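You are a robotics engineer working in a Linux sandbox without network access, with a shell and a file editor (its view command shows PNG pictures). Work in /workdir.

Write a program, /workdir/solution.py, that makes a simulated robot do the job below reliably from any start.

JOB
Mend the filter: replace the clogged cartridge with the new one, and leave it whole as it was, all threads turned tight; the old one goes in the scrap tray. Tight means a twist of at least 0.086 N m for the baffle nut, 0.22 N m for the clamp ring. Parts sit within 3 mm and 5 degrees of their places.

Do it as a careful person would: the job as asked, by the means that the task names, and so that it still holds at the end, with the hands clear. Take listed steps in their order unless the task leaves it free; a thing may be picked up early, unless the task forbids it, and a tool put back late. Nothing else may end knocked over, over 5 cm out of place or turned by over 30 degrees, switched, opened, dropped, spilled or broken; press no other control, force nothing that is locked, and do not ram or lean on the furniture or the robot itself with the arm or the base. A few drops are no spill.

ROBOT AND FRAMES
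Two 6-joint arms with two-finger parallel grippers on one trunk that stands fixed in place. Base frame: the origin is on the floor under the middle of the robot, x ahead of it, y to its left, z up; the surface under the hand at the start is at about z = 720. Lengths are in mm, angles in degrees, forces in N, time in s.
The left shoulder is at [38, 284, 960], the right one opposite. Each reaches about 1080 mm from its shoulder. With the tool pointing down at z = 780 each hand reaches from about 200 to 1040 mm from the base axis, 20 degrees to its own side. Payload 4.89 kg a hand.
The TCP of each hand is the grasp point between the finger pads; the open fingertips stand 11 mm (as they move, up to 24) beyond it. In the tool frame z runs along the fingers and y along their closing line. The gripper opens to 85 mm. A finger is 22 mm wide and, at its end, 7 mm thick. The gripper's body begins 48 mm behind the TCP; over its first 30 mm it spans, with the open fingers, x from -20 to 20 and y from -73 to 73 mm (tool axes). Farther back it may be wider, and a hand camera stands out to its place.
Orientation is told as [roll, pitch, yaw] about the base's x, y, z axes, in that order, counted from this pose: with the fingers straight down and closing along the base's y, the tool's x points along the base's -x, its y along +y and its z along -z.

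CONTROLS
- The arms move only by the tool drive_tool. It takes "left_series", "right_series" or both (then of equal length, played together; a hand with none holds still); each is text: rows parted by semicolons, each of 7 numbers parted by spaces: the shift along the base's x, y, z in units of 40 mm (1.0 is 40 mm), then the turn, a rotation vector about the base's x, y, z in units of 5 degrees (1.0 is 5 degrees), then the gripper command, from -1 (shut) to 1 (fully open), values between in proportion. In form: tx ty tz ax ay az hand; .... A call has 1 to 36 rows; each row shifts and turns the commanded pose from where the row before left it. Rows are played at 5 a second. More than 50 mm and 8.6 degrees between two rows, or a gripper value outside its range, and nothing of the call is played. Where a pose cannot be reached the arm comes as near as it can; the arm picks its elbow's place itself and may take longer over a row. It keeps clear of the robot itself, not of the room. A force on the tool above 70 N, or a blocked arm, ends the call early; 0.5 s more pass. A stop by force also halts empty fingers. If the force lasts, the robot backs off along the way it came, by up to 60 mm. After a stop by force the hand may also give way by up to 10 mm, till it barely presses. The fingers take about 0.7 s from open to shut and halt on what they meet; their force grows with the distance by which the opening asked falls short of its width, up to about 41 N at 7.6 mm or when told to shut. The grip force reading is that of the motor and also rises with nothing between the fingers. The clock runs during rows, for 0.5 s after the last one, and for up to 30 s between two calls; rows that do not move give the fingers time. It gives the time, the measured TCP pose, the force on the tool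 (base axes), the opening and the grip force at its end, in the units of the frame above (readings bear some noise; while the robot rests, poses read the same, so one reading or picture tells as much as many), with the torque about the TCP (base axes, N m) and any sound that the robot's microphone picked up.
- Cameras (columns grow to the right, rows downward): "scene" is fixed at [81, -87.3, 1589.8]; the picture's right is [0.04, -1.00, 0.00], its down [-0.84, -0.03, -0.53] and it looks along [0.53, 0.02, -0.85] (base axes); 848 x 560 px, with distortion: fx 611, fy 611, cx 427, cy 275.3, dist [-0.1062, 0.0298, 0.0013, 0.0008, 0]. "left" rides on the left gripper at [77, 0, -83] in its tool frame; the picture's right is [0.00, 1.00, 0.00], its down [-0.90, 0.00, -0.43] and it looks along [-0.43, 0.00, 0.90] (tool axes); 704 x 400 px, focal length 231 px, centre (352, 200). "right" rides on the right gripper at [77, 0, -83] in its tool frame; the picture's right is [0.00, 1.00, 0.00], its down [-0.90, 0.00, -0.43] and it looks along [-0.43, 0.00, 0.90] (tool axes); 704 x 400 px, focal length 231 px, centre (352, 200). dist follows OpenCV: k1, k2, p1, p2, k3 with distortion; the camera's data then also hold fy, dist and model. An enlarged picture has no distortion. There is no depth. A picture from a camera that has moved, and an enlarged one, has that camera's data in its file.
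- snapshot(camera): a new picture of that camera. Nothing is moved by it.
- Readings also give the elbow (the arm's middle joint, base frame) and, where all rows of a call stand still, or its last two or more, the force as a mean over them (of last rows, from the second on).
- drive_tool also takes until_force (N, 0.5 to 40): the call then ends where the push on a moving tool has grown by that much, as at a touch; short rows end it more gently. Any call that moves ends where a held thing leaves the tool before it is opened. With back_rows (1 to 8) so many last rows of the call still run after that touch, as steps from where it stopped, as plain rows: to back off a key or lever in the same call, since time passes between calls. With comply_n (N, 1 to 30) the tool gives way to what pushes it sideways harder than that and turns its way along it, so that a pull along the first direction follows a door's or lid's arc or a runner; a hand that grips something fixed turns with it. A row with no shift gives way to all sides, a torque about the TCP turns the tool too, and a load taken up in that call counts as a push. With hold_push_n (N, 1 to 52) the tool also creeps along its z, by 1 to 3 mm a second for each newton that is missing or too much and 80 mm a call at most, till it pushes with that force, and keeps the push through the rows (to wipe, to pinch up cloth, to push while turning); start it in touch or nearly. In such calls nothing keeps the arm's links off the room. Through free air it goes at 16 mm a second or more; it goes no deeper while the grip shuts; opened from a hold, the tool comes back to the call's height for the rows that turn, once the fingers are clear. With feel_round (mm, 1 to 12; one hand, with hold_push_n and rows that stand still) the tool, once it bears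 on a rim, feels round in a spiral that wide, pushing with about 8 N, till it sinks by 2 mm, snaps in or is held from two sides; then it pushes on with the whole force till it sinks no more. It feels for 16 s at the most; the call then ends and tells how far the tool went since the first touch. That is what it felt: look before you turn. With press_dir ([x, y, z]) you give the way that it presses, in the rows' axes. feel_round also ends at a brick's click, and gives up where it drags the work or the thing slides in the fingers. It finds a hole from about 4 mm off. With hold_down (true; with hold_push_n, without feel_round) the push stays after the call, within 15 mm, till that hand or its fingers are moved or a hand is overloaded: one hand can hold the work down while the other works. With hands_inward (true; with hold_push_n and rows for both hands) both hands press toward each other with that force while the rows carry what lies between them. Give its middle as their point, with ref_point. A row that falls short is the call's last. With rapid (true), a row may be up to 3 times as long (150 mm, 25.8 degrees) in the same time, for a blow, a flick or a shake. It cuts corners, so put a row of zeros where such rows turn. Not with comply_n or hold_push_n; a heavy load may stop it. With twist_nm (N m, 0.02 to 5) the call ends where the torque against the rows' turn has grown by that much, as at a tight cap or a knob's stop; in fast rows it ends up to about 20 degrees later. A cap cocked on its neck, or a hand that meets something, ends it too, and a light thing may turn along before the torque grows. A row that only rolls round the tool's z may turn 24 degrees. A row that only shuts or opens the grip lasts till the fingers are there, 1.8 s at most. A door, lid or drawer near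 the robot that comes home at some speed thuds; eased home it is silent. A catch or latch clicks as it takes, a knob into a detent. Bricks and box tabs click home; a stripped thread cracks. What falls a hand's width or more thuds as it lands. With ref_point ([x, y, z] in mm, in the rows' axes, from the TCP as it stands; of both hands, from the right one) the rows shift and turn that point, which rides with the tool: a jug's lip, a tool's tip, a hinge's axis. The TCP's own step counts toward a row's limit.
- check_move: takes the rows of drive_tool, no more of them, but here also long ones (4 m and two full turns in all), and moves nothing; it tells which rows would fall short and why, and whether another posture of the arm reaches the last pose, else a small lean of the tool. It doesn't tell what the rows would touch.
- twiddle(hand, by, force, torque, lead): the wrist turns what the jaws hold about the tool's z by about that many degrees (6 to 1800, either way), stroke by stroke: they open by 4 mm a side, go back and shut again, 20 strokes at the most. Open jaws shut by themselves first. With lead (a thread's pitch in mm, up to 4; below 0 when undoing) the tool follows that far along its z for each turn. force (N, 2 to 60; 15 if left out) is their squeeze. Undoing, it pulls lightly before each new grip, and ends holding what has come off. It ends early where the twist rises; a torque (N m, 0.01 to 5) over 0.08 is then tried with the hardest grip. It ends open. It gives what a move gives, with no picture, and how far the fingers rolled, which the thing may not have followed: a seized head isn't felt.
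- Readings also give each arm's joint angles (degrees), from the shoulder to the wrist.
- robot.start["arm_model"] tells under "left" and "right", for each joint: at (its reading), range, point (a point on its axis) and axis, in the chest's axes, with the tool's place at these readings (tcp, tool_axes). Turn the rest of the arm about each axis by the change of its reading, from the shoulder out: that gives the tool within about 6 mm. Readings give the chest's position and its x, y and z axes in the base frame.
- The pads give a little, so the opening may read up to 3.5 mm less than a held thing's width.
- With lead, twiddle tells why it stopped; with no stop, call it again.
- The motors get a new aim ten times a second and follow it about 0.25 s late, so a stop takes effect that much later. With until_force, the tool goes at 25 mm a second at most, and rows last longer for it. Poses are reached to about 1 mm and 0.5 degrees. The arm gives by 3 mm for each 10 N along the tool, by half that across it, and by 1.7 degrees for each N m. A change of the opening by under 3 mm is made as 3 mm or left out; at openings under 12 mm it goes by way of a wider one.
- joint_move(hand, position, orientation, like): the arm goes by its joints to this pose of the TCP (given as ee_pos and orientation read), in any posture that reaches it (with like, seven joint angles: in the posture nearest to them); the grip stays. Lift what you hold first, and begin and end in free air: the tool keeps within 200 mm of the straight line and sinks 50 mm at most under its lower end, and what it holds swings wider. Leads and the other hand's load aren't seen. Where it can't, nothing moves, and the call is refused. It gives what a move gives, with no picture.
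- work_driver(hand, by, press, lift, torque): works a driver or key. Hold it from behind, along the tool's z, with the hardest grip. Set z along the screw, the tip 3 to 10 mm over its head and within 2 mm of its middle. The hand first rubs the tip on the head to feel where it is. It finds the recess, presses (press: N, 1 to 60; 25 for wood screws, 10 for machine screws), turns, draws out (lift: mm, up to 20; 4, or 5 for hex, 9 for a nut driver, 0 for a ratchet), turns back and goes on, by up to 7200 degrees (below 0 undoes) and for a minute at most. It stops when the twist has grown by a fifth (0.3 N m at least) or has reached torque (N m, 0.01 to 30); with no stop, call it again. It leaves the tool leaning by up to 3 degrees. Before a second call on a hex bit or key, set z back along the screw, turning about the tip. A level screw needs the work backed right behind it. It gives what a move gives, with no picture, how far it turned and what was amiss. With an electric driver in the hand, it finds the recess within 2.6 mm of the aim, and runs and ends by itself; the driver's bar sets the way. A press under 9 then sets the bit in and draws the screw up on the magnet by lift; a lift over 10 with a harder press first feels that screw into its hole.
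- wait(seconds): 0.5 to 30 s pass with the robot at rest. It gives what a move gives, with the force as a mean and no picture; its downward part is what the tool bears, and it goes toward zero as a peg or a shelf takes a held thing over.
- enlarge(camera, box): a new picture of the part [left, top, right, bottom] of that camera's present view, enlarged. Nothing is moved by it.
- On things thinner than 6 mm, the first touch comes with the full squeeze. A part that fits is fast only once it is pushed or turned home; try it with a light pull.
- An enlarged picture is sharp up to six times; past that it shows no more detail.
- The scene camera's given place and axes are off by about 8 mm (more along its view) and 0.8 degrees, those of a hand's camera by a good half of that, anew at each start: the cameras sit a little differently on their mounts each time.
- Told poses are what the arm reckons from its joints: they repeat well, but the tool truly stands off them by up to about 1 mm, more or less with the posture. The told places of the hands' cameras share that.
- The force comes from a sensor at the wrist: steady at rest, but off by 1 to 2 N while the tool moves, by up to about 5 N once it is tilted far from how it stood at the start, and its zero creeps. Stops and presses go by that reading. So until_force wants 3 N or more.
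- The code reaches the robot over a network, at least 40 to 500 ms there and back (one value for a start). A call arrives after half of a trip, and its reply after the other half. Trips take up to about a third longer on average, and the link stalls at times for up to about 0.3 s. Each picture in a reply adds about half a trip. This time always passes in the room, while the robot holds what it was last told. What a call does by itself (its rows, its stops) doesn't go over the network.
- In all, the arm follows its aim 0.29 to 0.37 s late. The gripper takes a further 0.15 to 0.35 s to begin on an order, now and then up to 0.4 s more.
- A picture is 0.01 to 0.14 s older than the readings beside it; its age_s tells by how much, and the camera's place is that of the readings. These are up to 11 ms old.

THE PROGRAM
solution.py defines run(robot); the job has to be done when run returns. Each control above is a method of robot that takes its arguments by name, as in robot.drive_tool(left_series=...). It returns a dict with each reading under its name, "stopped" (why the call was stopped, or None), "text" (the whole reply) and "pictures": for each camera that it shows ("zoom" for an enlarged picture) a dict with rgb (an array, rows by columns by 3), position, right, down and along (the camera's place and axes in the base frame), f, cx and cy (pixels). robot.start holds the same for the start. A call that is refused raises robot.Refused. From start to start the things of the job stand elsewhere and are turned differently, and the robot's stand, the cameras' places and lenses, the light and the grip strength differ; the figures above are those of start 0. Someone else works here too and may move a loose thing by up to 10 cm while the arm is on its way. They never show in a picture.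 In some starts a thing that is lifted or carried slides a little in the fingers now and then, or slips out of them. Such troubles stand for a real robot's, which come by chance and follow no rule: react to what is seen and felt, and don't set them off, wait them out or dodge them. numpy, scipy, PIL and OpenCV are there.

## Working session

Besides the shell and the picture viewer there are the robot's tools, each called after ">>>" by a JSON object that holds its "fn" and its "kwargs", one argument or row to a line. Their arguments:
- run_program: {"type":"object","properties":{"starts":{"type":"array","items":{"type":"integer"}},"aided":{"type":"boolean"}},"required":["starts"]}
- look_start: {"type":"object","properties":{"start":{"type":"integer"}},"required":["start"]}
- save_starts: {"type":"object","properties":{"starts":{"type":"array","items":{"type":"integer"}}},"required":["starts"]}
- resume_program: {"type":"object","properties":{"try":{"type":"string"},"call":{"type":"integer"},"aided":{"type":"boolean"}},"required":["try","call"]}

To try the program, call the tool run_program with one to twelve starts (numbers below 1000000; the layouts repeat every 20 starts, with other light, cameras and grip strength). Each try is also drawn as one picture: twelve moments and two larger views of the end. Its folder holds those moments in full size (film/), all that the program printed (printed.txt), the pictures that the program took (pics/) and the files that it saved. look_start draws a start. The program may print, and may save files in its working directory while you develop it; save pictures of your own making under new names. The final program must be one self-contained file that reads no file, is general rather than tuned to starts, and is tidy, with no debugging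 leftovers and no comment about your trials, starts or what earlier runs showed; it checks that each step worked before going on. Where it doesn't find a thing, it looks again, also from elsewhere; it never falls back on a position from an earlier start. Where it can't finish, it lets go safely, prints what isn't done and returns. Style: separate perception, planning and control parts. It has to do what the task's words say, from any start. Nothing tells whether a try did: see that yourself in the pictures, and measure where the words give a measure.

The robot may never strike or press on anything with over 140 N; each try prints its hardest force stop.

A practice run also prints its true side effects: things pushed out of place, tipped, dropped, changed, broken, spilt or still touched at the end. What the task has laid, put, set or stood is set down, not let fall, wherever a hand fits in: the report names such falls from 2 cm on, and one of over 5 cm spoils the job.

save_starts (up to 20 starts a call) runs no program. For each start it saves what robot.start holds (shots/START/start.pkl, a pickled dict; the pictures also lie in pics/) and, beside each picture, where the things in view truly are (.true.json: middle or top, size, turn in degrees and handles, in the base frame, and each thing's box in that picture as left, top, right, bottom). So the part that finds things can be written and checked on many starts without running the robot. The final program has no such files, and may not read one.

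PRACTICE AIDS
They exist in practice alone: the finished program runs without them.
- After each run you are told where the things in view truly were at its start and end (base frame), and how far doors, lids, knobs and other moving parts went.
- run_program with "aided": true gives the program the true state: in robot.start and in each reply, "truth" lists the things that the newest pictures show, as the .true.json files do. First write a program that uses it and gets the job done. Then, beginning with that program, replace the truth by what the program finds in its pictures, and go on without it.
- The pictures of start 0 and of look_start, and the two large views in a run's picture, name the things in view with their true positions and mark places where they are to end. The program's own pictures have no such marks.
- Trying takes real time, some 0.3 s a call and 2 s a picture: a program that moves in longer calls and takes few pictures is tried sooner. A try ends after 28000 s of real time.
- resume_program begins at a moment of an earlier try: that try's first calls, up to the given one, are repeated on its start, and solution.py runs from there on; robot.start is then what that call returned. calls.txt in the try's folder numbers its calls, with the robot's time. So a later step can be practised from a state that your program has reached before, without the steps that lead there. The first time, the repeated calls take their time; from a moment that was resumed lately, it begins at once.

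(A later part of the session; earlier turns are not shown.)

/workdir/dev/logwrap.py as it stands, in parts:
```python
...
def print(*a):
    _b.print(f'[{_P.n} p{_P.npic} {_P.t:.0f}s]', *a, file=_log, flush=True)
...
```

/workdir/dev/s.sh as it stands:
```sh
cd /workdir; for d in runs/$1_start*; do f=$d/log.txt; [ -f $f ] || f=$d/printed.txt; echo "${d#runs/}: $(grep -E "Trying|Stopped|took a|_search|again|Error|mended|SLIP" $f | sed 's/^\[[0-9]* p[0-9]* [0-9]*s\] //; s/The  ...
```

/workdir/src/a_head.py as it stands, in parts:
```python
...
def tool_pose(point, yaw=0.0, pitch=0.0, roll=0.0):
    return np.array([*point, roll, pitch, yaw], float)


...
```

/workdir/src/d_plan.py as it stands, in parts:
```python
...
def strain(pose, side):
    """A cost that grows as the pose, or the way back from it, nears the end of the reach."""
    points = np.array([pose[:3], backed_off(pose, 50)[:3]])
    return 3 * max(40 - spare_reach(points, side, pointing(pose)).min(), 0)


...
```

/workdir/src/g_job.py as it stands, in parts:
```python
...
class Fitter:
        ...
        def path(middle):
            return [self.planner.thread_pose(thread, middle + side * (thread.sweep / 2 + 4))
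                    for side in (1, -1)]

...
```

```bash
cd /workdir && sh dev/s.sh 030; tail -30 runs/030_start121/log.txt | cut -c1-200
```

```text
030_start115: the baffle nut is no longer where it was|> _search  baffle nut |nut 0.21|ring 0.55|OK|
030_start116: nut 0.16|ring 0.04|ring -0.01|ring 0.02|ring 0.66|OK|
030_start117: nut 0.19|ring 0.60|OK|
030_start118: the held thing left the tool|> _search  new cartridge |the held thing left the tool|nut 0.18|ring 0.54|OK|
030_start119: nut 0.17|ring 0.51|OK|
030_start120: nut 0.16|ring 0.50|OK|
030_start121: the held thing left the tool|> _search  baffle nut |Stopped: the baffle nut is not standing on the table|
030_start122: nut 0.16|ring 0.42|OK|
030_start123: nut 0.15|ring 0.39|OK|
030_start124: nut 0.20|ring 0.56|OK|
030_start125: nut 0.20|the held thing left the tool|ring 0.64|OK|
030_start126: nut 0.20|ring -0.03|ring 0.47|OK|
[434 p57 809s] > _put  ASIDE
[437 p58 812s]    find fits baffle nut [([583.1, 62.1, 773.6], 93.1, 0.76, 1.0)] [0.76, 0.76]
[437 p58 812s]    check_grasp  -> [ 1.87  0.03 10.82] -103.71757079344108
[447 p58 826s] > _inspect  baffle nut 
[453 p60 833s]    find <genexpr> baffle nut [] []
[453 p60 833s]    find <genexpr> baffle nut [([587.3, 63.4, 733.4], 103.9, 0.73, 0.99)] [0.58]
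[453 p60 833s]    find <genexpr> baffle nut [] []
[453 p60 833s] > _pick  baffle nut 
[458 p60 847s] > _put  ASIDE
[461 p61 849s]    find fits baffle nut [([583.5, 62.3, 772.8], 92.8, 0.75, 1.0)] [0.75, 0.75]
[461 p61 849s]    check_grasp  -> [ 1.95  0.08 11.79] -103.49383390971794
[468 p61 860s] > _inspect  baffle nut 
[474 p63 867s]    find <genexpr> baffle nut [] []
[474 p63 867s]    find <genexpr> baffle nut [([586.5, 62.3, 732.6], 103.5, 0.74, 0.99)] [0.73]
[474 p63 867s]    find <genexpr> baffle nut [] []
[474 p63 867s] > _pick  baffle nut 
[479 p63 881s] > _put  ASIDE
[482 p64 883s]    find fits baffle nut [([583.0, 62.8, 773.6], 94.0, 0.76, 1.0)] [0.76, 0.76]
[482 p64 883s]    check_grasp  -> [ 1.68  0.3  11.84] -104.58533216316815
[489 p64 894s] > _inspect  baffle nut 
[495 p66 902s]    find <genexpr> baffle nut [] []
[495 p66 902s]    find <genexpr> baffle nut [([587.1, 63.3, 732.3], 104.1, 0.74, 0.99)] [0.74]
[495 p66 902s]    find <genexpr> baffle nut [] []
[495 p66 902s] > _pick  baffle nut 
[500 p66 916s] > _put  ASIDE
[503 p67 922s]    find fits baffle nut [([582.5, 51.5, 780.8], 10.5, 0.67, 1.0)] [0.67, 0.67]
[503 p67 922s]    check_grasp  -> [-1.04  0.04 15.46] -58.301114504826266
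[513 p67 935s] Stopped: the baffle nut is not standing on the table. Not done: take off the baffle nut; put the clogged cartridge in the tray; fit the new cartridge; fit and tighten the baffle nut; fi
[513 p67 935s] > let_go 
[518 p67 944s] cpu 142
```

```bash
cd /workdir && grep -n "" runs/030_start121/log.txt | sed -n '/left the tool/,$p' | grep -v '\[\] \[\]' | cut -c1-170 | head -90; cat dev/tr.py; cat dev/hooks.py dev/logwrap.py
```

```text
50:[211 p24 409s] Trying again: stopped in row 22 (right hand): the held thing left the tool; the commanded pose is now the measured one
51:[211 p24 409s] > let_go 
53:[217 p25 416s] > _inspect  baffle nut 
59:[223 p27 424s] > _search  baffle nut 
60:[226 p28 432s]    find <genexpr> baffle nut [([523.6, -108.5, 728.0], 4.6, 0.57, 0.99)] [0.54, 0.53, 0.48, 0.48, 0.46]
61:[226 p28 432s]    find <genexpr> baffle nut [([616.7, 56.9, 731.8], 128.1, 0.87, 0.99)] [0.85, 0.84, 0.84, 0.84, 0.47]
62:[226 p28 432s]    find <genexpr> baffle nut [([614.0, 52.5, 727.3], 178.8, 0.86, 0.99)] [0.5, 0.5, 0.49]
63:[226 p28 432s]    find <genexpr> baffle nut [([577.8, -87.7, 812.2], 4.3, 0.67, 0.81)] [0.65, 0.55, 0.54, 0.44]
64:[226 p28 432s]    find <genexpr> baffle nut [([582.0, -89.5, 810.6], 28.0, 0.68, 0.99)] [0.68, 0.66, 0.64, 0.63, 0.58]
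65:[226 p28 432s] > _inspect  baffle nut 
68:[232 p30 469s]    find <genexpr> baffle nut [([613.7, 52.2, 728.8], 179.3, 0.96, 0.99)] []
69:[232 p30 469s] > _pick  baffle nut 
70:[237 p30 490s] > _put  ASIDE
71:[240 p31 495s]    find fits baffle nut [([585.6, 64.0, 773.4], 99.8, 0.84, 1.0)] [0.84, 0.84]
72:[240 p31 495s]    check_grasp  -> [-2.76  0.1  13.48] -133.82810267141673
73:[248 p31 507s] > _inspect  baffle nut 
75:[254 p33 516s]    find <genexpr> baffle nut [([596.1, 56.0, 733.0], 103.5, 0.67, 0.99)] [0.67]
77:[254 p33 516s] > _pick  baffle nut 
78:[259 p33 528s] > _put  ASIDE
79:[262 p34 531s]    find fits baffle nut [([583.5, 62.2, 773.4], 92.8, 0.75, 1.0)] [0.75, 0.75]
80:[262 p34 531s]    check_grasp  -> [ 1.93  0.16 12.47] -103.55498215049914
81:[269 p34 542s] > _inspect  baffle nut 
83:[275 p36 550s]    find <genexpr> baffle nut [([586.1, 63.5, 733.2], 103.9, 0.75, 0.99)] [0.75, 0.66]
85:[275 p36 550s] > _pick  baffle nut 
86:[280 p36 564s] > _put  ASIDE
87:[283 p37 566s]    find fits baffle nut [([582.7, 62.3, 773.7], 91.4, 0.75, 1.0)] [0.74, 0.74]
88:[283 p37 566s]    check_grasp  -> [ 2.22 -0.1  13.27] -102.39469244308556
89:[290 p37 577s] > _inspect  baffle nut 
91:[296 p39 585s]    find <genexpr> baffle nut [([586.9, 61.9, 732.2], 103.5, 0.74, 0.99)] []
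93:[296 p39 585s] > _pick  baffle nut 
94:[301 p39 598s] > _put  ASIDE
95:[304 p40 600s]    find fits baffle nut [([582.4, 62.1, 774.1], 92.8, 0.74, 1.0)] [0.74, 0.74]
96:[304 p40 600s]    check_grasp  -> [ 2.48  0.09 11.76] -103.53338142187879
97:[311 p40 610s] > _inspect  baffle nut 
99:[317 p42 618s]    find <genexpr> baffle nut [([586.5, 62.1, 732.5], 103.5, 0.73, 0.99)] []
101:[317 p42 618s] > _pick  baffle nut 
102:[322 p42 632s] > _put  ASIDE
103:[325 p43 634s]    find fits baffle nut [([583.1, 61.9, 773.8], 93.1, 0.76, 1.0)] [0.76, 0.76]
104:[325 p43 634s]    check_grasp  -> [ 1.22 -0.03 11.95] -103.61621973602287
105:[333 p43 646s] > _inspect  baffle nut 
107:[339 p45 654s]    find <genexpr> baffle nut [([586.6, 62.5, 732.9], 103.5, 0.75, 0.99)] [0.75, 0.59]
109:[339 p45 654s] > _pick  baffle nut 
110:[344 p45 668s] > _put  ASIDE
111:[347 p46 670s]    find fits baffle nut [([583.5, 62.4, 773.8], 93.5, 0.75, 1.0)] [0.75, 0.75]
112:[347 p46 670s]    check_grasp  -> [ 2.39  0.13 11.21] -103.8105743686671
113:[357 p46 683s] > _inspect  baffle nut 
115:[363 p48 691s]    find <genexpr> baffle nut [([587.5, 63.6, 732.9], 104.0, 0.74, 0.99)] [0.74]
117:[363 p48 691s] > _pick  baffle nut 
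118:[368 p48 705s] > _put  ASIDE
119:[371 p49 707s]    find fits baffle nut [([582.7, 62.1, 773.6], 92.9, 0.76, 1.0)] [0.76, 0.76]
120:[371 p49 707s]    check_grasp  -> [ 2.15  0.22 11.26] -103.8347334419262
121:[381 p49 721s] > _inspect  baffle nut 
123:[387 p51 728s]    find <genexpr> baffle nut [([587.5, 60.8, 733.3], 103.9, 0.73, 0.99)] [0.73]
125:[387 p51 728s] > _pick  baffle nut 
126:[392 p51 742s] > _put  ASIDE
127:[395 p52 745s]    find fits baffle nut [([583.2, 62.3, 773.5], 92.3, 0.76, 1.0)] [0.76, 0.76]
128:[395 p52 745s]    check_grasp  -> [ 1.28  0.05 12.73] -103.05823000665546
129:[402 p52 756s] > _inspect  baffle nut 
131:[408 p54 763s]    find <genexpr> baffle nut [([586.8, 62.5, 731.8], 103.6, 0.74, 0.99)] []
133:[408 p54 763s] > _pick  baffle nut 
134:[413 p54 776s] > _put  ASIDE
135:[416 p55 779s]    find fits baffle nut [([583.0, 62.1, 775.0], 93.5, 0.74, 1.0)] [0.74, 0.74]
136:[416 p55 779s]    check_grasp  -> [ 1.67 -0.02 10.84] -104.01160960332702
137:[423 p55 789s] > _inspect  baffle nut 
139:[429 p57 797s]    find <genexpr> baffle nut [([586.0, 62.7, 732.8], 103.5, 0.75, 0.99)] [0.75]
141:[429 p57 797s] > _pick  baffle nut 
142:[434 p57 809s] > _put  ASIDE
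143:[437 p58 812s]    find fits baffle nut [([583.1, 62.1, 773.6], 93.1, 0.76, 1.0)] [0.76, 0.76]
144:[437 p58 812s]    check_grasp  -> [ 1.87  0.03 10.82] -103.71757079344108
145:[447 p58 826s] > _inspect  baffle nut 
147:[453 p60 833s]    find <genexpr> baffle nut [([587.3, 63.4, 733.4], 103.9, 0.73, 0.99)] [0.58]
149:[453 p60 833s] > _pick  baffle nut 
150:[458 p60 847s] > _put  ASIDE
151:[461 p61 849s]    find fits baffle nut [([583.5, 62.3, 772.8], 92.8, 0.75, 1.0)] [0.75, 0.75]
152:[461 p61 849s]    check_grasp  -> [ 1.95  0.08 11.79] -103.49383390971794
153:[468 p61 860s] > _inspect  baffle nut 
155:[474 p63 867s]    find <genexpr> baffle nut [([586.5, 62.3, 732.6], 103.5, 0.74, 0.99)] [0.73]
157:[474 p63 867s] > _pick  baffle nut 
158:[479 p63 881s] > _put  ASIDE
159:[482 p64 883s]    find fits baffle nut [([583.0, 62.8, 773.6], 94.0, 0.76, 1.0)] [0.76, 0.76]
160:[482 p64 883s]    check_grasp  -> [ 1.68  0.3  11.84] -104.58533216316815
161:[489 p64 894s] > _inspect  baffle nut 
163:[495 p66 902s]    find <genexpr> baffle nut [([587.1, 63.3, 732.3], 104.1, 0.74, 0.99)] [0.74]
165:[495 p66 902s] > _pick  baffle nut 
166:[500 p66 916s] > _put  ASIDE
167:[503 p67 922s]    find fits baffle nut [([582.5, 51.5, 780.8], 10.5, 0.67, 1.0)] [0.67, 0.67]
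168:[503 p67 922s]    check_grasp  -> [-1.04  0.04 15.46] -58.301114504826266
169:[513 p67 935s] Stopped: the baffle nut is not standing on the table. Not done: take off the baffle nut; put the clogged cartridge in the tray; fit the new cartridge; 
170:[513 p67 935s] > let_go 
171:[518 p67 944s] cpu 142
#!/usr/bin/env python3
# usage: tr.py RUN first last [names]
import sys,re
run,a,b=sys.argv[1],int(sys.argv[2]),int(sys.argv[3]); names=sys.argv[4].split(',') if len(sys.argv)>4 else []
for l in open(f'/workdir/runs/{run}/trace.txt'):
    n=int(l.split()[0])
    if a<=n<=b:
        if ' check_move ' in l and 'every row' in l: continue
        m=re.search(r'(\[\]|"\]|\'\]) ((new|filter|bowl|baffle|clamp|clogged) \[.*)$',l)
        head,tr=(l[:m.start(2)],m.group(2)) if m else (l.rstrip(),'')
        head=re.sub(r"'(left|right)_series': ",'',head).replace('drive_tool ','').replace(', ',',').replace("'",'')
        head=re.sub(r'\((left|right) hand\): ','',head); head=re.sub(r'; the commanded pose now.*?got','',head).replace('the force on the tool changed by as much as was asked','FORCE')
        if 'enlarge' in head: head=' '.join(head.split()[:3])
        print(head[:330],' | '.join(t.strip().replace(', ',',') for t in tr.split('|') if t.split() and t.split()[0] in names))

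# ---- dev hooks ----
import sys as _sys
_find=find
def find(views,part,*a,**k):
    r=_find(views,part,*a,**k)
    print('   find',_sys._getframe(1).f_code.co_name,part.name,[(p.at(part.height/2).round(1).tolist(),round(float(p.tilt),1),round(float(p.score),2),round(float(colour_score(views[0],part,p)),2)) for p in r[:1]],[round(float(p.score),2) for p in r[1:]])
    return r
def _wrap(o,n,show=True):
    f=o[n] if isinstance(o,dict) else getattr(o,n)
    def g(*a,**k):
        d=[getattr(x,'name',None) or getattr(getattr(x,'part',None),'name','') for x in a]
        if not show: print('>',n,*d)
        r=f(*a,**k)
        if show: print('  ',n,*d,'->',a[0].arm.grasp.foot if n=='check_grasp' else r,a[0].arm.grasp.lean if n=='check_grasp' else '')
        return r
    o.__setitem__(n,g) if isinstance(o,dict) else setattr(o,n,g)
for _n in ('solve_mount','find_tray','handiest_side'): _wrap(globals(),_n)
for _n in ('ring_rise','bowl_has_risen','check_grasp'): _wrap(Scout,_n)
_wrap(Fitter,'_twist')
for _n in ('bring','_pick','_put','_unscrew','_screw_down','_tighten','let_go'): _wrap(Fitter,_n,False)
for _n in ('_inspect','_search'): _wrap(Scout,_n,False)

# ---- dev logging wrapper ----
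import builtins as _b, json as _json, time as _time
np.set_printoptions(suppress=True, precision=2, linewidth=200)
_log = open('log.txt', 'w'); _calls = open('trace.txt', 'w'); _tr = open('truth.jsonl', 'w')
class _Proxy:
    def __init__(s, robot):
        s._r = robot; s.start = robot.start; s.Refused = robot.Refused; s.n = 0; s.t = 0; s.truth = {}; s.npic = 0; s.tag = ''
        s._take(robot.start)
    def _take(s, r):
        for t in r.get('truth', []):
            if 'centre' in t: s.truth[t['name']] = t
    def __getattr__(s, name):
        def call(**kw):
            r = getattr(s._r, name)(**kw); s.n += 1; s.t = r.get('time_s', s.t); s._take(r)
            side = 'left' if 'left_series' in kw or kw.get('hand') == 'left' else 'right'
            opts = {k: (v.count(';') + 1 if k.endswith('series') else v) for k, v in kw.items()}
            extra = [l for l in r['text'].split('\n') if not l.startswith(('left_', 'right_', 'chest', 'time_s', 'left joints', 'right joints'))]
            rd = [r.get(f'{side}_{k}') for k in ('ee_pos', 'orientation', 'force', 'wrist_torque', 'opening', 'grasp_force')] if 'time_s' in r else ''
            mine = {t['name']: t for t in r.get('truth', []) if 'centre' in t and any(k in t['name'] for k in ('cartr', 'bowl', 'nut', 'clamp ring'))}
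            tr = ' | '.join(f"{n.split()[0]} {t['centre']} y{t['yaw']} t{t['tilt']}" for n, t in mine.items()).replace('.0', '')
            _b.print(s.n, s.t, name, opts, rd, extra, tr, file=_calls, flush=True)
            if r.get('pictures'):
                s.npic += 1; _b.print(_json.dumps(dict(pic=s.npic, call=s.n, tag=s.tag, truth=mine)), file=_tr, flush=True)
            return r
        return call
_P = None
def print(*a):
    _b.print(f'[{_P.n} p{_P.npic} {_P.t:.0f}s]', *a, file=_log, flush=True)
_run = run
def run(robot):
    global _P
    _P = _Proxy(robot); t = _time.process_time()
    try: _run(_P)
    finally: print('cpu', round(_time.process_time() - t))
```

```bash
cd /workdir && python3 dev/tr.py 030_start121 232 292 baffle | cut -c1-260; python3 dev/tr.py 030_start121 495 513 baffle | cut -c1-260
```

```text
232 469.4 enlarge baffle [614,51,728] y-68 t180
234 484.3 {16} [[648.2,32.8,768.6],[0.1,51.9,-29.9],[0.0,-0.3,-0.2],[0.08,-0.02,-0.07],43.2,0.0] []  baffle [614,51,728] y-68 t180
235 486.7 {8,until_force: 5.0} [[621.3,47.7,745.2],[-0.2,52.3,-30.1],[0.2,-0.5,0.1],[0.1,-0.02,-0.08],43.2,0.1] []  baffle [614,51,728] y-68 t180
236 488.7 {1} [[621.5,47.9,745.3],[-0.2,52.3,-30.1],[-0.2,-0.8,0.1],[0.11,-0.06,-0.12],28.5,40.5] []  baffle [614,52,729] y-69 t180
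237 489.9 {2,until_force: 12} [[621.3,47.8,754.9],[-0.2,52.3,-30.1],[0.5,-0.9,0.1],[0.12,-0.01,-0.12],28.5,39.6] []  baffle [614,52,738] y-69 t180
239 495.3 {17} [[569.9,54.7,784.5],[0.3,-34.0,30.0],[0.1,-0.8,-0.2],[0.12,-0.03,0.06],28.5,39.7] []  baffle [584,62,775] y-55 t94
240 495.3 enlarge baffle [584,62,774] y-55 t94
242 498.1 {3} [[586.5,43.2,783.8],[-0.4,-40.8,30.4],[-0.4,-1.6,-0.4],[0.21,-0.09,0.12],28.5,39.6] []  baffle [602,51,776] y-64 t87
243 499.1 {1} [[586.3,42.4,783.8],[0.1,-41.1,30.1],[0.5,-1.3,-0.2],[0.16,0.01,0.14],28.5,40.2] []  baffle [602,50,776] y-64 t87
244 501.3 {7,until_force: 5} [[586.4,42.2,748.9],[0.1,-41.1,30.1],[-0.2,-2.0,-0.1],[0.24,-0.04,0.16],28.5,40.2] []  baffle [602,50,741] y-64 t87
245 503.1 {7,until_force: 5} [[586.3,42.2,745.1],[0.0,-41.4,30.1],[0.0,-1.9,0.4],[0.26,-0.05,0.17],28.5,39.8] ["stopped in row 6 FORCE"]  baffle [602,50,737] y-64 t86
246 504.1 {1} [[586.4,42.1,745.2],[0.4,-41.0,29.9],[0.8,-1.3,-0.2],[0.19,-0.04,0.14],28.5,39.1] []  baffle [602,50,737] y-64 t87
247 505.3 {1} [[586.3,42.2,745.2],[0.4,-41.0,29.4],[0.6,-1.0,-0.7],[0.17,-0.01,0.12],43.2,0.0] []  baffle [596,55,732] y-23 t104
248 506.7 {3} [[565.0,29.5,773.5],[0.4,-41.0,29.4],[0.8,-1.0,-0.9],[0.18,-0.01,0.12],43.2,0.1] []  baffle [596,55,732] y-23 t104
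250 511.1 {16} [[602.9,52.5,871.5],[-0.2,0.3,-50.1],[-0.3,-0.2,-0.1],[0.03,-0.05,-0.02],85.2,0.1] []  baffle [596,55,732] y-23 t104
251 511.1 enlarge baffle [596,55,732] y-23 t104
253 515.5 {15} [[603.0,52.5,871.7],[0.0,0.3,50.0],[-0.6,-0.2,0.4],[0.03,-0.11,-0.02],85.2,0.0] []  baffle [596,55,732] y-23 t104
254 515.5 enlarge baffle [596,55,732] y-23 t104
256 523.3 {8} [[590.3,53.8,784.3],[0.0,0.2,25.7],[-0.4,0.2,1.1],[-0.03,-0.08,0.0],43.5,0.0] []  baffle [596,55,732] y-23 t104
257 525.7 {8,until_force: 5.0} [[590.3,54.1,747.0],[0.0,0.2,25.7],[-0.2,-0.1,1.1],[0.02,-0.04,0.0],43.5,0.1] []  baffle [596,55,732] y-23 t104
258 527.3 {1} [[590.3,54.1,747.2],[0.0,0.2,25.7],[0.0,0.0,1.0],[0.01,-0.01,0.0],28.0,39.8] []  baffle [596,56,733] y-28 t104
259 528.5 {2,until_force: 12} [[590.3,54.1,756.8],[0.0,0.2,25.7],[-0.8,0.2,-0.7],[-0.03,-0.12,-0.03],28.0,39.9] []  baffle [596,56,742] y-28 t104
261 531.4 {7} [[574.6,62.1,786.4],[0.0,-10.8,0.0],[-0.2,-0.6,0.2],[0.08,-0.02,0.02],28.0,39.9] []  baffle [584,61,773] y-81 t93
262 531.4 enlarge baffle [584,61,773] y-81 t93
264 534.3 {3} [[574.7,62.0,786.3],[0.0,-10.7,0.0],[0.1,-0.6,0.1],[0.09,0.01,0.02],28.0,40.3] []  baffle [584,61,773] y-81 t93
265 536.9 {8,until_force: 5} [[574.2,62.2,750.8],[0.1,-10.4,0.0],[-0.4,-0.1,0.0],[0.02,-0.05,0.0],28.0,39.9] []  baffle [583,62,738] y-80 t93
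266 538.6 {7,until_force: 5} [[574.8,62.1,747.0],[0.1,-10.2,0.0],[0.0,-0.1,0.7],[0.02,-0.02,0.0],28.0,39.7] ["stopped in row 5 FORCE"]  baffle [584,62,734] y-80 t93
267 539.6 {1} [[574.8,62.1,747.0],[0.1,-10.2,0.0],[-0.2,-0.6,0.4],[0.07,-0.04,0.02],28.0,40.1] []  baffle [584,62,734] y-80 t93
268 541.0 {1} [[574.8,62.1,746.9],[0.1,-10.2,0.0],[-0.1,-0.3,0.0],[0.03,-0.03,0.0],42.0,0.1] []  baffle [587,63,733] y-46 t104
269 542.4 {3} [[568.3,62.1,784.7],[0.1,-10.3,0.0],[0.2,-0.4,0.0],[0.07,0.03,0.01],42.0,0.1] []  baffle [587,63,733] y-46 t104
271 545.6 {11} [[582.9,61.8,868.9],[-0.2,-0.2,-49.9],[-1.1,0.1,0.1],[-0.02,-0.16,0.0],85.2,0.1] []  baffle [587,63,733] y-46 t104
272 545.6 enlarge baffle [587,63,733] y-46 t104
274 550.0 {15} [[582.8,61.7,868.9],[-0.1,-0.2,50.0],[-0.6,0.1,0.2],[-0.02,-0.09,-0.01],85.2,0.1] []  baffle [587,63,733] y-46 t104
275 550.0 enlarge baffle [587,63,733] y-46 t104
277 558.6 {11} [[579.4,63.7,784.6],[0.1,0.1,-0.9],[0.1,0.4,0.2],[-0.04,0.01,-0.01],43.2,0.1] []  baffle [587,63,733] y-46 t104
278 561.0 {8,until_force: 5.0} [[580.0,63.1,747.6],[0.1,0.1,-0.9],[-0.1,0.4,0.9],[-0.04,-0.03,0.0],43.2,0.0] []  baffle [587,63,733] y-46 t104
279 562.7 {1} [[580.1,63.1,747.9],[0.1,0.1,-0.9],[-0.3,0.3,0.9],[-0.04,-0.04,0.0],28.0,40.0] []  baffle [586,63,733] y-50 t102
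280 563.9 {2,until_force: 12} [[580.2,63.3,757.1],[0.1,0.1,-0.9],[0.3,0.3,0.2],[-0.05,0.04,-0.02],28.0,40.1] []  baffle [586,63,742] y-50 t103
282 566.4 {5} [[573.8,62.4,787.4],[-0.1,-11.0,-0.1],[0.4,0.3,-0.1],[-0.03,0.06,-0.01],28.0,39.6] []  baffle [583,62,774] y-84 t91
283 566.4 enlarge baffle [583,62,774] y-84 t92
285 569.2 {3} [[575.0,62.3,787.4],[0.2,-9.3,-0.2],[-0.1,0.0,0.1],[0.01,-0.01,0.0],28.0,39.7] []  baffle [584,62,773] y-78 t93
286 571.6 {8,until_force: 5} [[575.1,62.0,751.7],[0.2,-9.3,-0.2],[0.3,0.0,0.6],[0.0,0.05,0.01],28.0,39.1] []  baffle [584,62,738] y-78 t93
287 573.3 {7,until_force: 5} [[575.2,62.3,747.7],[0.2,-9.3,-0.2],[0.1,-0.3,1.4],[0.07,0.01,0.02],28.0,39.7] ["stopped in row 5 FORCE"]  baffle [584,62,734] y-78 t93
288 574.3 {1} [[575.2,62.3,747.7],[0.2,-9.3,-0.2],[0.0,-0.1,0.8],[0.03,0.02,0.02],28.0,40.0] []  baffle [584,62,734] y-78 t93
289 575.7 {1} [[575.1,62.3,747.7],[0.1,-9.8,-0.1],[-0.3,-0.2,1.0],[0.02,-0.02,0.01],42.0,0.0] []  baffle [587,61,732] y-49 t104
290 577.1 {3} [[568.3,62.4,785.8],[0.1,-9.8,-0.2],[0.3,-0.1,-0.2],[0.02,0.04,0.0],42.0,0.1] []  baffle [587,61,732] y-49 t104
292 580.3 {11} [[583.2,62.1,868.5],[-0.2,0.2,-49.6],[-0.4,-0.2,0.5],[0.03,-0.05,-0.01],85.2,0.0] []  baffle [587,61,732] y-49 t104
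495 901.6 enlarge baffle [587,63,733] y-41 t104
497 910.5 {13} [[615.9,62.1,773.2],[-0.1,45.1,-2.2],[-0.8,0.4,0.9],[-0.03,-0.18,0.01],43.2,0.1] []  baffle [587,63,733] y-41 t104
498 912.9 {8,until_force: 5.0} [[589.3,62.8,746.6],[-0.1,45.0,-2.2],[0.1,0.6,0.1],[-0.03,0.0,0.04],43.2,0.1] []  baffle [587,63,733] y-41 t104
499 915.1 {1} [[589.3,62.9,746.6],[-0.1,45.0,-2.2],[0.2,0.7,0.2],[-0.03,0.01,0.04],28.0,40.0] []  baffle [587,62,733] y-46 t103
500 916.3 {2,until_force: 12} [[589.5,62.9,756.0],[-0.1,44.9,-2.1],[0.1,1.0,0.2],[-0.08,-0.03,0.06],28.0,39.6] []  baffle [588,62,742] y-46 t103
502 921.6 {18} [[570.7,44.5,782.1],[-0.2,-47.8,30.4],[0.0,-1.0,-1.1],[0.19,-0.11,0.11],28.0,39.9] []  baffle [583,51,781] y-137 t11
503 921.6 enlarge baffle [583,51,781] y-137 t11
505 924.2 {3} [[572.1,45.1,783.2],[0.4,-48.1,29.9],[-0.1,-0.9,-0.9],[0.17,-0.1,0.1],28.0,39.5] []  baffle [585,52,782] y-137 t10
506 925.2 {1} [[572.1,45.1,783.2],[0.4,-48.1,29.9],[-0.1,-1.3,-1.1],[0.22,-0.12,0.14],28.0,39.7] []  baffle [585,52,782] y-137 t10
507 926.2 {1} [[571.1,45.6,782.2],[-0.4,-48.1,30.2],[0.0,-1.3,-0.7],[0.2,-0.08,0.13],28.0,40.0] []  baffle [584,52,781] y-137 t10
508 927.2 {1} [[571.1,45.5,782.3],[-0.4,-48.1,30.2],[0.2,-1.6,-0.8],[0.23,-0.07,0.16],28.0,40.2] []  baffle [584,52,781] y-137 t10
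509 929.5 {7,until_force: 5} [[571.3,44.7,748.1],[-0.4,-48.1,30.2],[0.4,-1.5,-0.3],[0.19,0.0,0.17],28.0,40.2] []  baffle [584,51,747] y-137 t10
510 931.3 {7,until_force: 5} [[571.4,44.6,744.2],[0.0,-47.7,29.9],[0.6,-0.9,-0.1],[0.19,-0.11,0.14],28.0,40.0] ["stopped in row 6 FORCE"]  baffle [584,51,742] y-137 t11
511 932.3 {1} [[571.3,44.6,744.2],[0.1,-47.7,29.9],[0.5,-1.2,-0.5],[0.2,-0.08,0.16],28.0,40.0] []  baffle [584,51,742] y-137 t11
512 933.9 {1} [[571.3,44.6,744.2],[0.1,-47.7,29.9],[0.2,-1.3,-0.8],[0.19,-0.08,0.14],42.0,0.1] []  baffle [578,42,728] y-132 t0
513 935.3 {3} [[546.7,31.0,769.4],[0.1,-47.7,29.9],[0.6,-1.3,-1.2],[0.23,-0.07,0.15],42.0,0.0] []  baffle [578,42,728] y-132 t0
```

View /workdir/runs/030_start121/film.png

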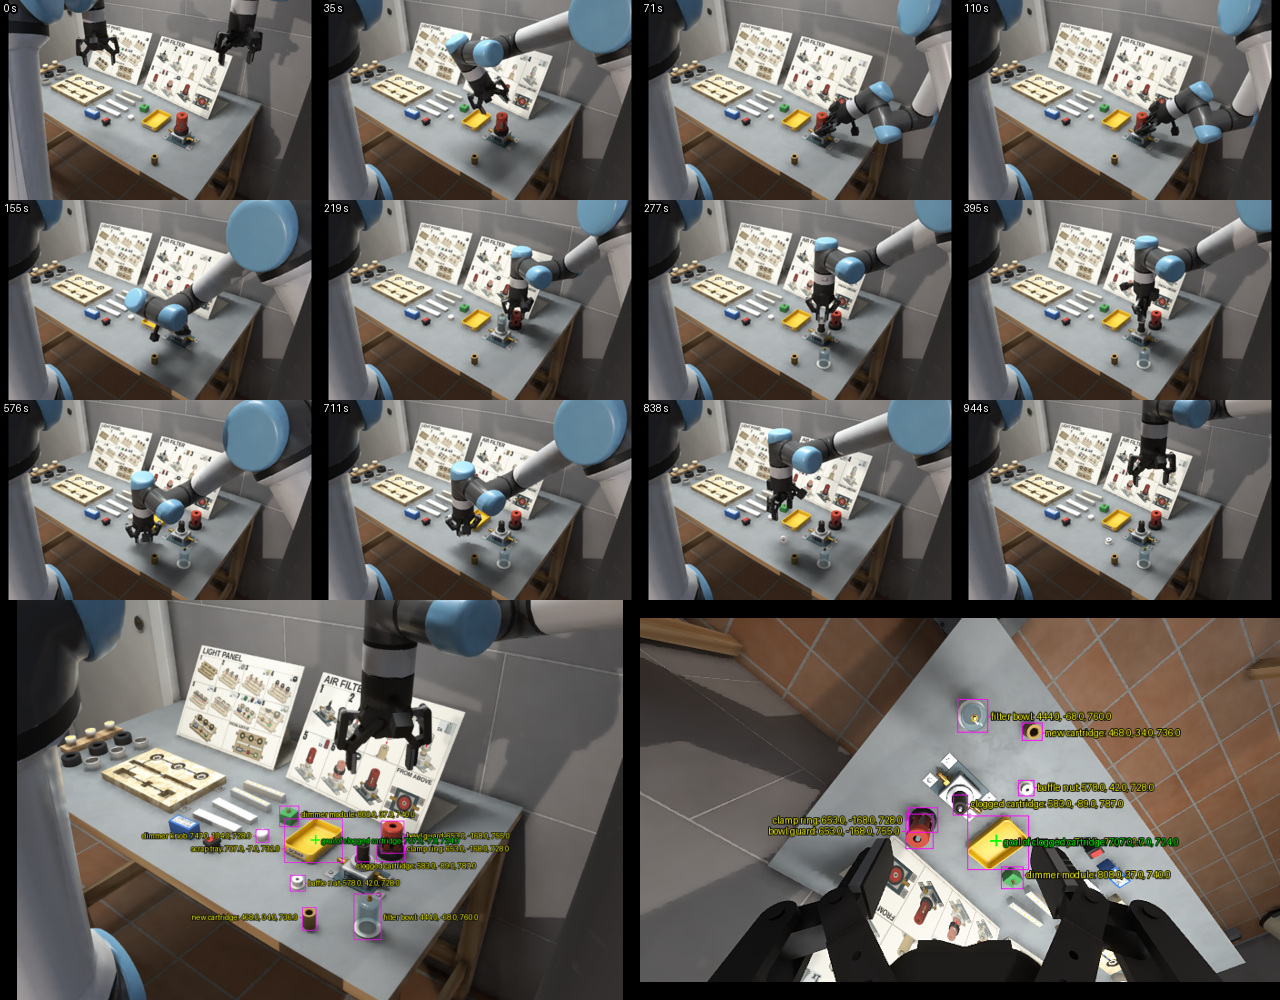

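```bash
cd /workdir && grep -n "_twist\|took a\|_tighten\|_screw_down" runs/030_start126/log.txt | tail -45 | sed 's/.*\] *//; s/_twist *-> //' | cut -c1-40 | awk '{ if ($0+0==$0) printf "%.2f ", $0; else print "\n"$0 }'; echo; grep -n "clamp ring took" runs/030_start126/log.txt
cat > /tmp/t1.py <<'E'
import sys; sys.path.insert(0,'/workdir/dev')
exec(''.join(open(f'/workdir/src/{f}').read() for f in sorted(__import__('os').listdir('/workdir/src')) if f.endswith('.py')))
for yaw,pitch in ((-2,45),(178,-45),(25,45)):
    print(yaw,pitch,strain(tool_pose([589,63,746],yaw,pitch),'right'))
E
python3 /tmp/t1.py
```

```text
> _screw_down  baffle nut 

> _tighten  baffle nut
0.00 0.06 0.00 0.09 0.15 0.14 0.22 -0.02 
The baffle nut took a twist of 0.20 N m.

> _screw_down  clamp ring 

> _tighten  clamp ring
-0.12 -0.12 -0.13 -0.10 -0.11 -0.10 -0.10 -0.10 -0.12 -0.14 -0.12 -0.11 -0.13 -0.15 -0.08 -0.12 -0.11 -0.14 -0.06 -0.05 -0.09 -0.04 -0.03 
The clamp ring took a twist of -0.03 N m

> _tighten  clamp ring
-0.19 0.30 0.41 -0.11 
The clamp ring took a twist of 0.47 N m.

139:[451 p54 828s] The clamp ring took a twist of -0.03 N m.
145:[508 p54 949s] The clamp ring took a twist of 0.47 N m.
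-2 45 54.360219457823746
178 -45 54.360219457823746
25 45 173.13469904175759
```

```bash
cd /workdir && python3 dev/tr.py 030_start126 494 510 clamp | cut -c1-220; grep -n "_unscrew" runs/030_start126/log.txt | head -1;  python3 dev/tr.py 030_start126 48 58 clamp | cut -c1-220; grep "ring took" runs/030_start120/log.txt;  python3 dev/tr.py 030_start120 484 500 clamp | cut -c1-220
```

```text
494 927.7 {1} [[622.7,3.9,781.4],[0.2,-45.0,-60.1],[-0.9,1.0,1.0],[-0.03,-0.04,0.02],72.5,0.2] []  clamp [625,0,766] y-26 t0
495 930.9 {12,rapid: True} [[622.9,-3.7,781.0],[-0.6,-45.4,60.3],[0.9,1.4,-0.4],[-0.09,0.1,-0.08],72.5,0.1] []  clamp [625,0,766] y-26 t0
496 931.8 {1} [[623.1,-3.3,781.2],[-0.5,-44.9,60.2],[0.7,1.7,-0.5],[-0.12,0.08,-0.13],72.5,0.0] []  clamp [625,0,766] y-26 t0
497 932.7 {1} [[623.1,-3.4,781.2],[0.2,-44.9,59.7],[0.7,1.0,-0.4],[-0.06,0.08,-0.11],72.5,0.0] []  clamp [625,0,766] y-26 t0
498 933.7 {1} [[623.3,-3.5,779.9],[0.2,-44.9,59.7],[0.9,0.9,-0.5],[-0.04,0.1,-0.08],72.5,0.2] []  clamp [625,0,766] y-26 t0
499 935.9 {1} [[622.4,-3.1,780.2],[0.4,-44.9,59.5],[-0.3,-1.6,-0.7],[0.14,0.33,-0.07],58.3,40.6] []  clamp [625,0,766] y-27 t0
500 936.8 {1,until_force: 3.5} [[622.4,-3.1,780.2],[0.4,-44.9,59.5],[-0.3,-1.0,1.4],[0.1,0.38,-0.07],58.3,40.5] []  clamp [625,0,766] y-27 t0
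501 940.3 {24,twist_nm: 0.375} [[620.4,0.7,780.1],[0.1,-45.2,-3.5],[-0.9,1.9,2.2],[-0.12,0.25,-0.51],58.3,40.1] [stopped in row 14 the torque grew by the amount asked; the commanded pose is now the measured one]  clamp [
502 941.6 {1} [[620.4,0.6,780.1],[0.1,-45.2,-2.8],[0.7,1.3,0.1],[-0.14,0.1,-0.18],72.5,0.1] []  clamp [625,0,766] y-89 t0
503 942.8 {2,rapid: True} [[621.6,-0.7,780.0],[0.1,-45.2,25.8],[1.2,1.2,0.2],[-0.14,0.19,-0.15],72.5,0.1] []  clamp [625,0,766] y-89 t0
504 943.8 {1} [[621.0,-1.7,780.0],[-0.2,-44.8,25.5],[0.7,1.4,0.3],[-0.16,0.16,-0.19],72.5,0.1] []  clamp [625,0,766] y-89 t0
505 945.9 {1} [[620.8,-1.4,780.2],[-0.1,-44.8,25.5],[-1.7,4.1,0.8],[-0.24,0.24,-0.22],58.3,40.5] []  clamp [625,0,766] y-90 t0
506 946.9 {1} [[620.8,-1.2,780.2],[-0.1,-44.7,23.2],[-1.6,2.7,0.3],[-0.09,0.35,0.31],58.3,39.9] []  clamp [625,0,766] y-92 t0
507 947.8 {1} [[620.8,-0.8,780.3],[-0.1,-44.8,20.3],[-2.0,1.3,-0.2],[-0.13,0.07,0.42],58.3,40.2] []  clamp [625,0,766] y-95 t0
508 949.1 {1} [[621.3,-1.2,780.7],[-0.2,-44.8,19.3],[0.7,0.9,0.4],[-0.11,0.15,-0.11],72.5,0.1] []  clamp [625,0,766] y-95 t0
509 950.9 {5} [[580.9,-14.9,823.0],[-0.1,-44.8,19.3],[0.9,1.3,0.2],[-0.13,0.15,-0.16],72.5,0.1] []  clamp [625,0,766] y-95 t0
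25:[52 p13 60s] > _unscrew  clamp ring 
48 56.3 {7} [[685.4,0.3,1088.4],[0.2,0.0,0.3],[0.1,-0.1,-0.1],[0.0,0.03,-0.02],85.2,0.1] []  clamp [625,0,766] y-90 t0
49 56.3 enlarge clamp [625,0,766] y-90 t0
51 60.5 {10} [[578.5,0.4,822.6],[-0.1,-44.9,0.1],[0.7,0.7,0.8],[-0.08,0.18,-0.1],85.2,0.1] []  clamp [625,0,766] y-90 t0
52 60.5 enlarge clamp [625,0,766] y-90 t0
54 64.6 {10} [[602.3,40.1,823.2],[0.1,-45.3,-60.0],[-0.7,0.7,0.7],[-0.03,-0.05,0.07],72.5,0.1] []  clamp [625,0,766] y-90 t0
55 67.8 {12,until_force: 8} [[623.1,4.2,779.3],[0.1,-45.2,-60.0],[-1.0,0.9,0.9],[-0.02,-0.04,0.07],72.5,0.0] []  clamp [625,0,766] y-90 t0
56 69.7 {1} [[623.0,3.8,780.0],[-0.2,-45.1,-59.8],[-2.9,-2.2,1.8],[0.04,-0.07,0.06],58.0,40.4] []  clamp [625,0,766] y-90 t0
57 74.3 {19} [[623.0,-2.4,780.0],[0.2,-44.9,60.0],[-2.8,0.6,-10.0],[-0.02,0.19,0.01],58.0,40.2] []  clamp [625,0,766] y30 t0
58 76.5 {1} [[623.0,-2.4,780.0],[0.1,-44.9,60.0],[1.0,0.1,-0.7],[0.05,0.09,0.01],72.0,0.0] []  clamp [625,0,766] y30 t0
[499 p55 992s] The clamp ring took a twist of 0.50 N m.
484 967.5 {12,rapid: True} [[581.4,-92.6,782.3],[-0.1,-44.8,59.8],[0.0,-0.9,-0.5],[0.09,0.0,0.03],72.2,0.0] []  clamp [583,-89,766] y104 t0
485 968.5 {1} [[581.5,-92.3,781.5],[0.1,-44.7,59.7],[0.1,-0.5,-0.9],[0.1,-0.01,0.03],72.2,0.0] []  clamp [583,-89,766] y104 t0
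486 970.8 {1} [[581.3,-92.3,781.6],[0.2,-44.7,59.8],[0.7,-0.4,-1.1],[0.23,-0.24,-0.03],58.5,37.8] []  clamp [583,-89,766] y103 t0
487 972.0 {1,until_force: 3.5} [[581.3,-92.3,781.5],[0.2,-44.8,59.8],[0.1,0.0,-1.2],[0.28,-0.16,0.0],58.5,37.7] ["stopped in row 1 FORCE"]  clamp [583,-89,766] y103 t0
488 977.2 {20,twist_nm: 0.3} [[581.1,-84.9,781.1],[0.4,-45.1,-59.8],[-2.2,-1.4,0.6],[0.14,-0.05,0.07],58.5,37.5] [stopped in row 20 the torque grew by the amount asked; the commanded pose is now the measured one]  clamp 
489 978.6 {1} [[581.1,-84.9,781.1],[0.4,-45.1,-59.8],[-2.5,-1.0,0.6],[0.1,-0.18,0.26],72.5,0.1] []  clamp [583,-89,766] y-16 t0
490 981.1 {8,rapid: True} [[579.3,-90.2,782.0],[-0.3,-45.2,25.5],[-0.7,-1.5,-1.8],[0.2,-0.18,0.1],72.5,0.0] []  clamp [583,-89,766] y-16 t0
491 982.1 {1} [[579.7,-90.2,780.6],[0.2,-44.7,24.8],[-0.9,-0.8,-2.1],[0.14,-0.25,0.0],72.5,0.0] []  clamp [583,-89,766] y-16 t0
492 984.4 {1} [[579.6,-90.5,780.8],[0.1,-44.8,24.9],[-1.5,-1.1,-0.9],[-0.01,-0.16,-0.1],58.5,37.6] []  clamp [583,-89,766] y-16 t0
493 985.5 {1} [[579.6,-90.3,780.8],[0.0,-44.8,22.8],[0.6,-1.6,-1.8],[0.15,-0.28,0.2],58.5,37.5] []  clamp [583,-89,766] y-18 t0
494 986.5 {1} [[579.5,-90.1,780.8],[0.0,-44.8,19.6],[-0.1,-1.9,-1.1],[0.1,-0.24,0.26],58.5,37.6] []  clamp [583,-89,766] y-21 t0
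495 987.5 {1} [[579.4,-89.9,780.8],[0.0,-44.8,16.9],[-0.9,-2.7,-1.7],[0.14,-0.19,0.36],58.5,37.2] []  clamp [583,-89,766] y-24 t0
496 988.5 {1} [[579.4,-89.7,780.8],[0.0,-44.8,13.9],[-0.8,-2.1,-1.7],[0.1,-0.33,0.39],58.5,37.4] []  clamp [583,-89,766] y-27 t0
497 989.6 {1} [[579.3,-89.5,781.0],[0.1,-44.9,10.9],[-0.5,-3.7,-1.9],[0.06,-0.28,0.47],58.5,37.7] []  clamp [583,-89,766] y-30 t0
498 990.7 {1} [[579.8,-89.2,781.0],[-0.1,-45.0,7.9],[0.4,-2.0,-1.6],[0.02,-0.28,0.5],58.1,37.4] []  clamp [583,-89,766] y-31 t0
499 992.3 {1} [[578.9,-89.0,780.9],[0.0,-45.0,7.1],[-0.9,-0.6,-1.1],[0.02,-0.18,-0.01],72.2,0.1] []  clamp [583,-89,766] y-31 t0
500 994.1 {5} [[536.7,-93.9,823.1],[0.0,-45.0,7.1],[-1.2,-1.1,-2.6],[0.11,-0.35,0.05],72.2,0.0] []  clamp [583,-89,766] y-31 t0
```

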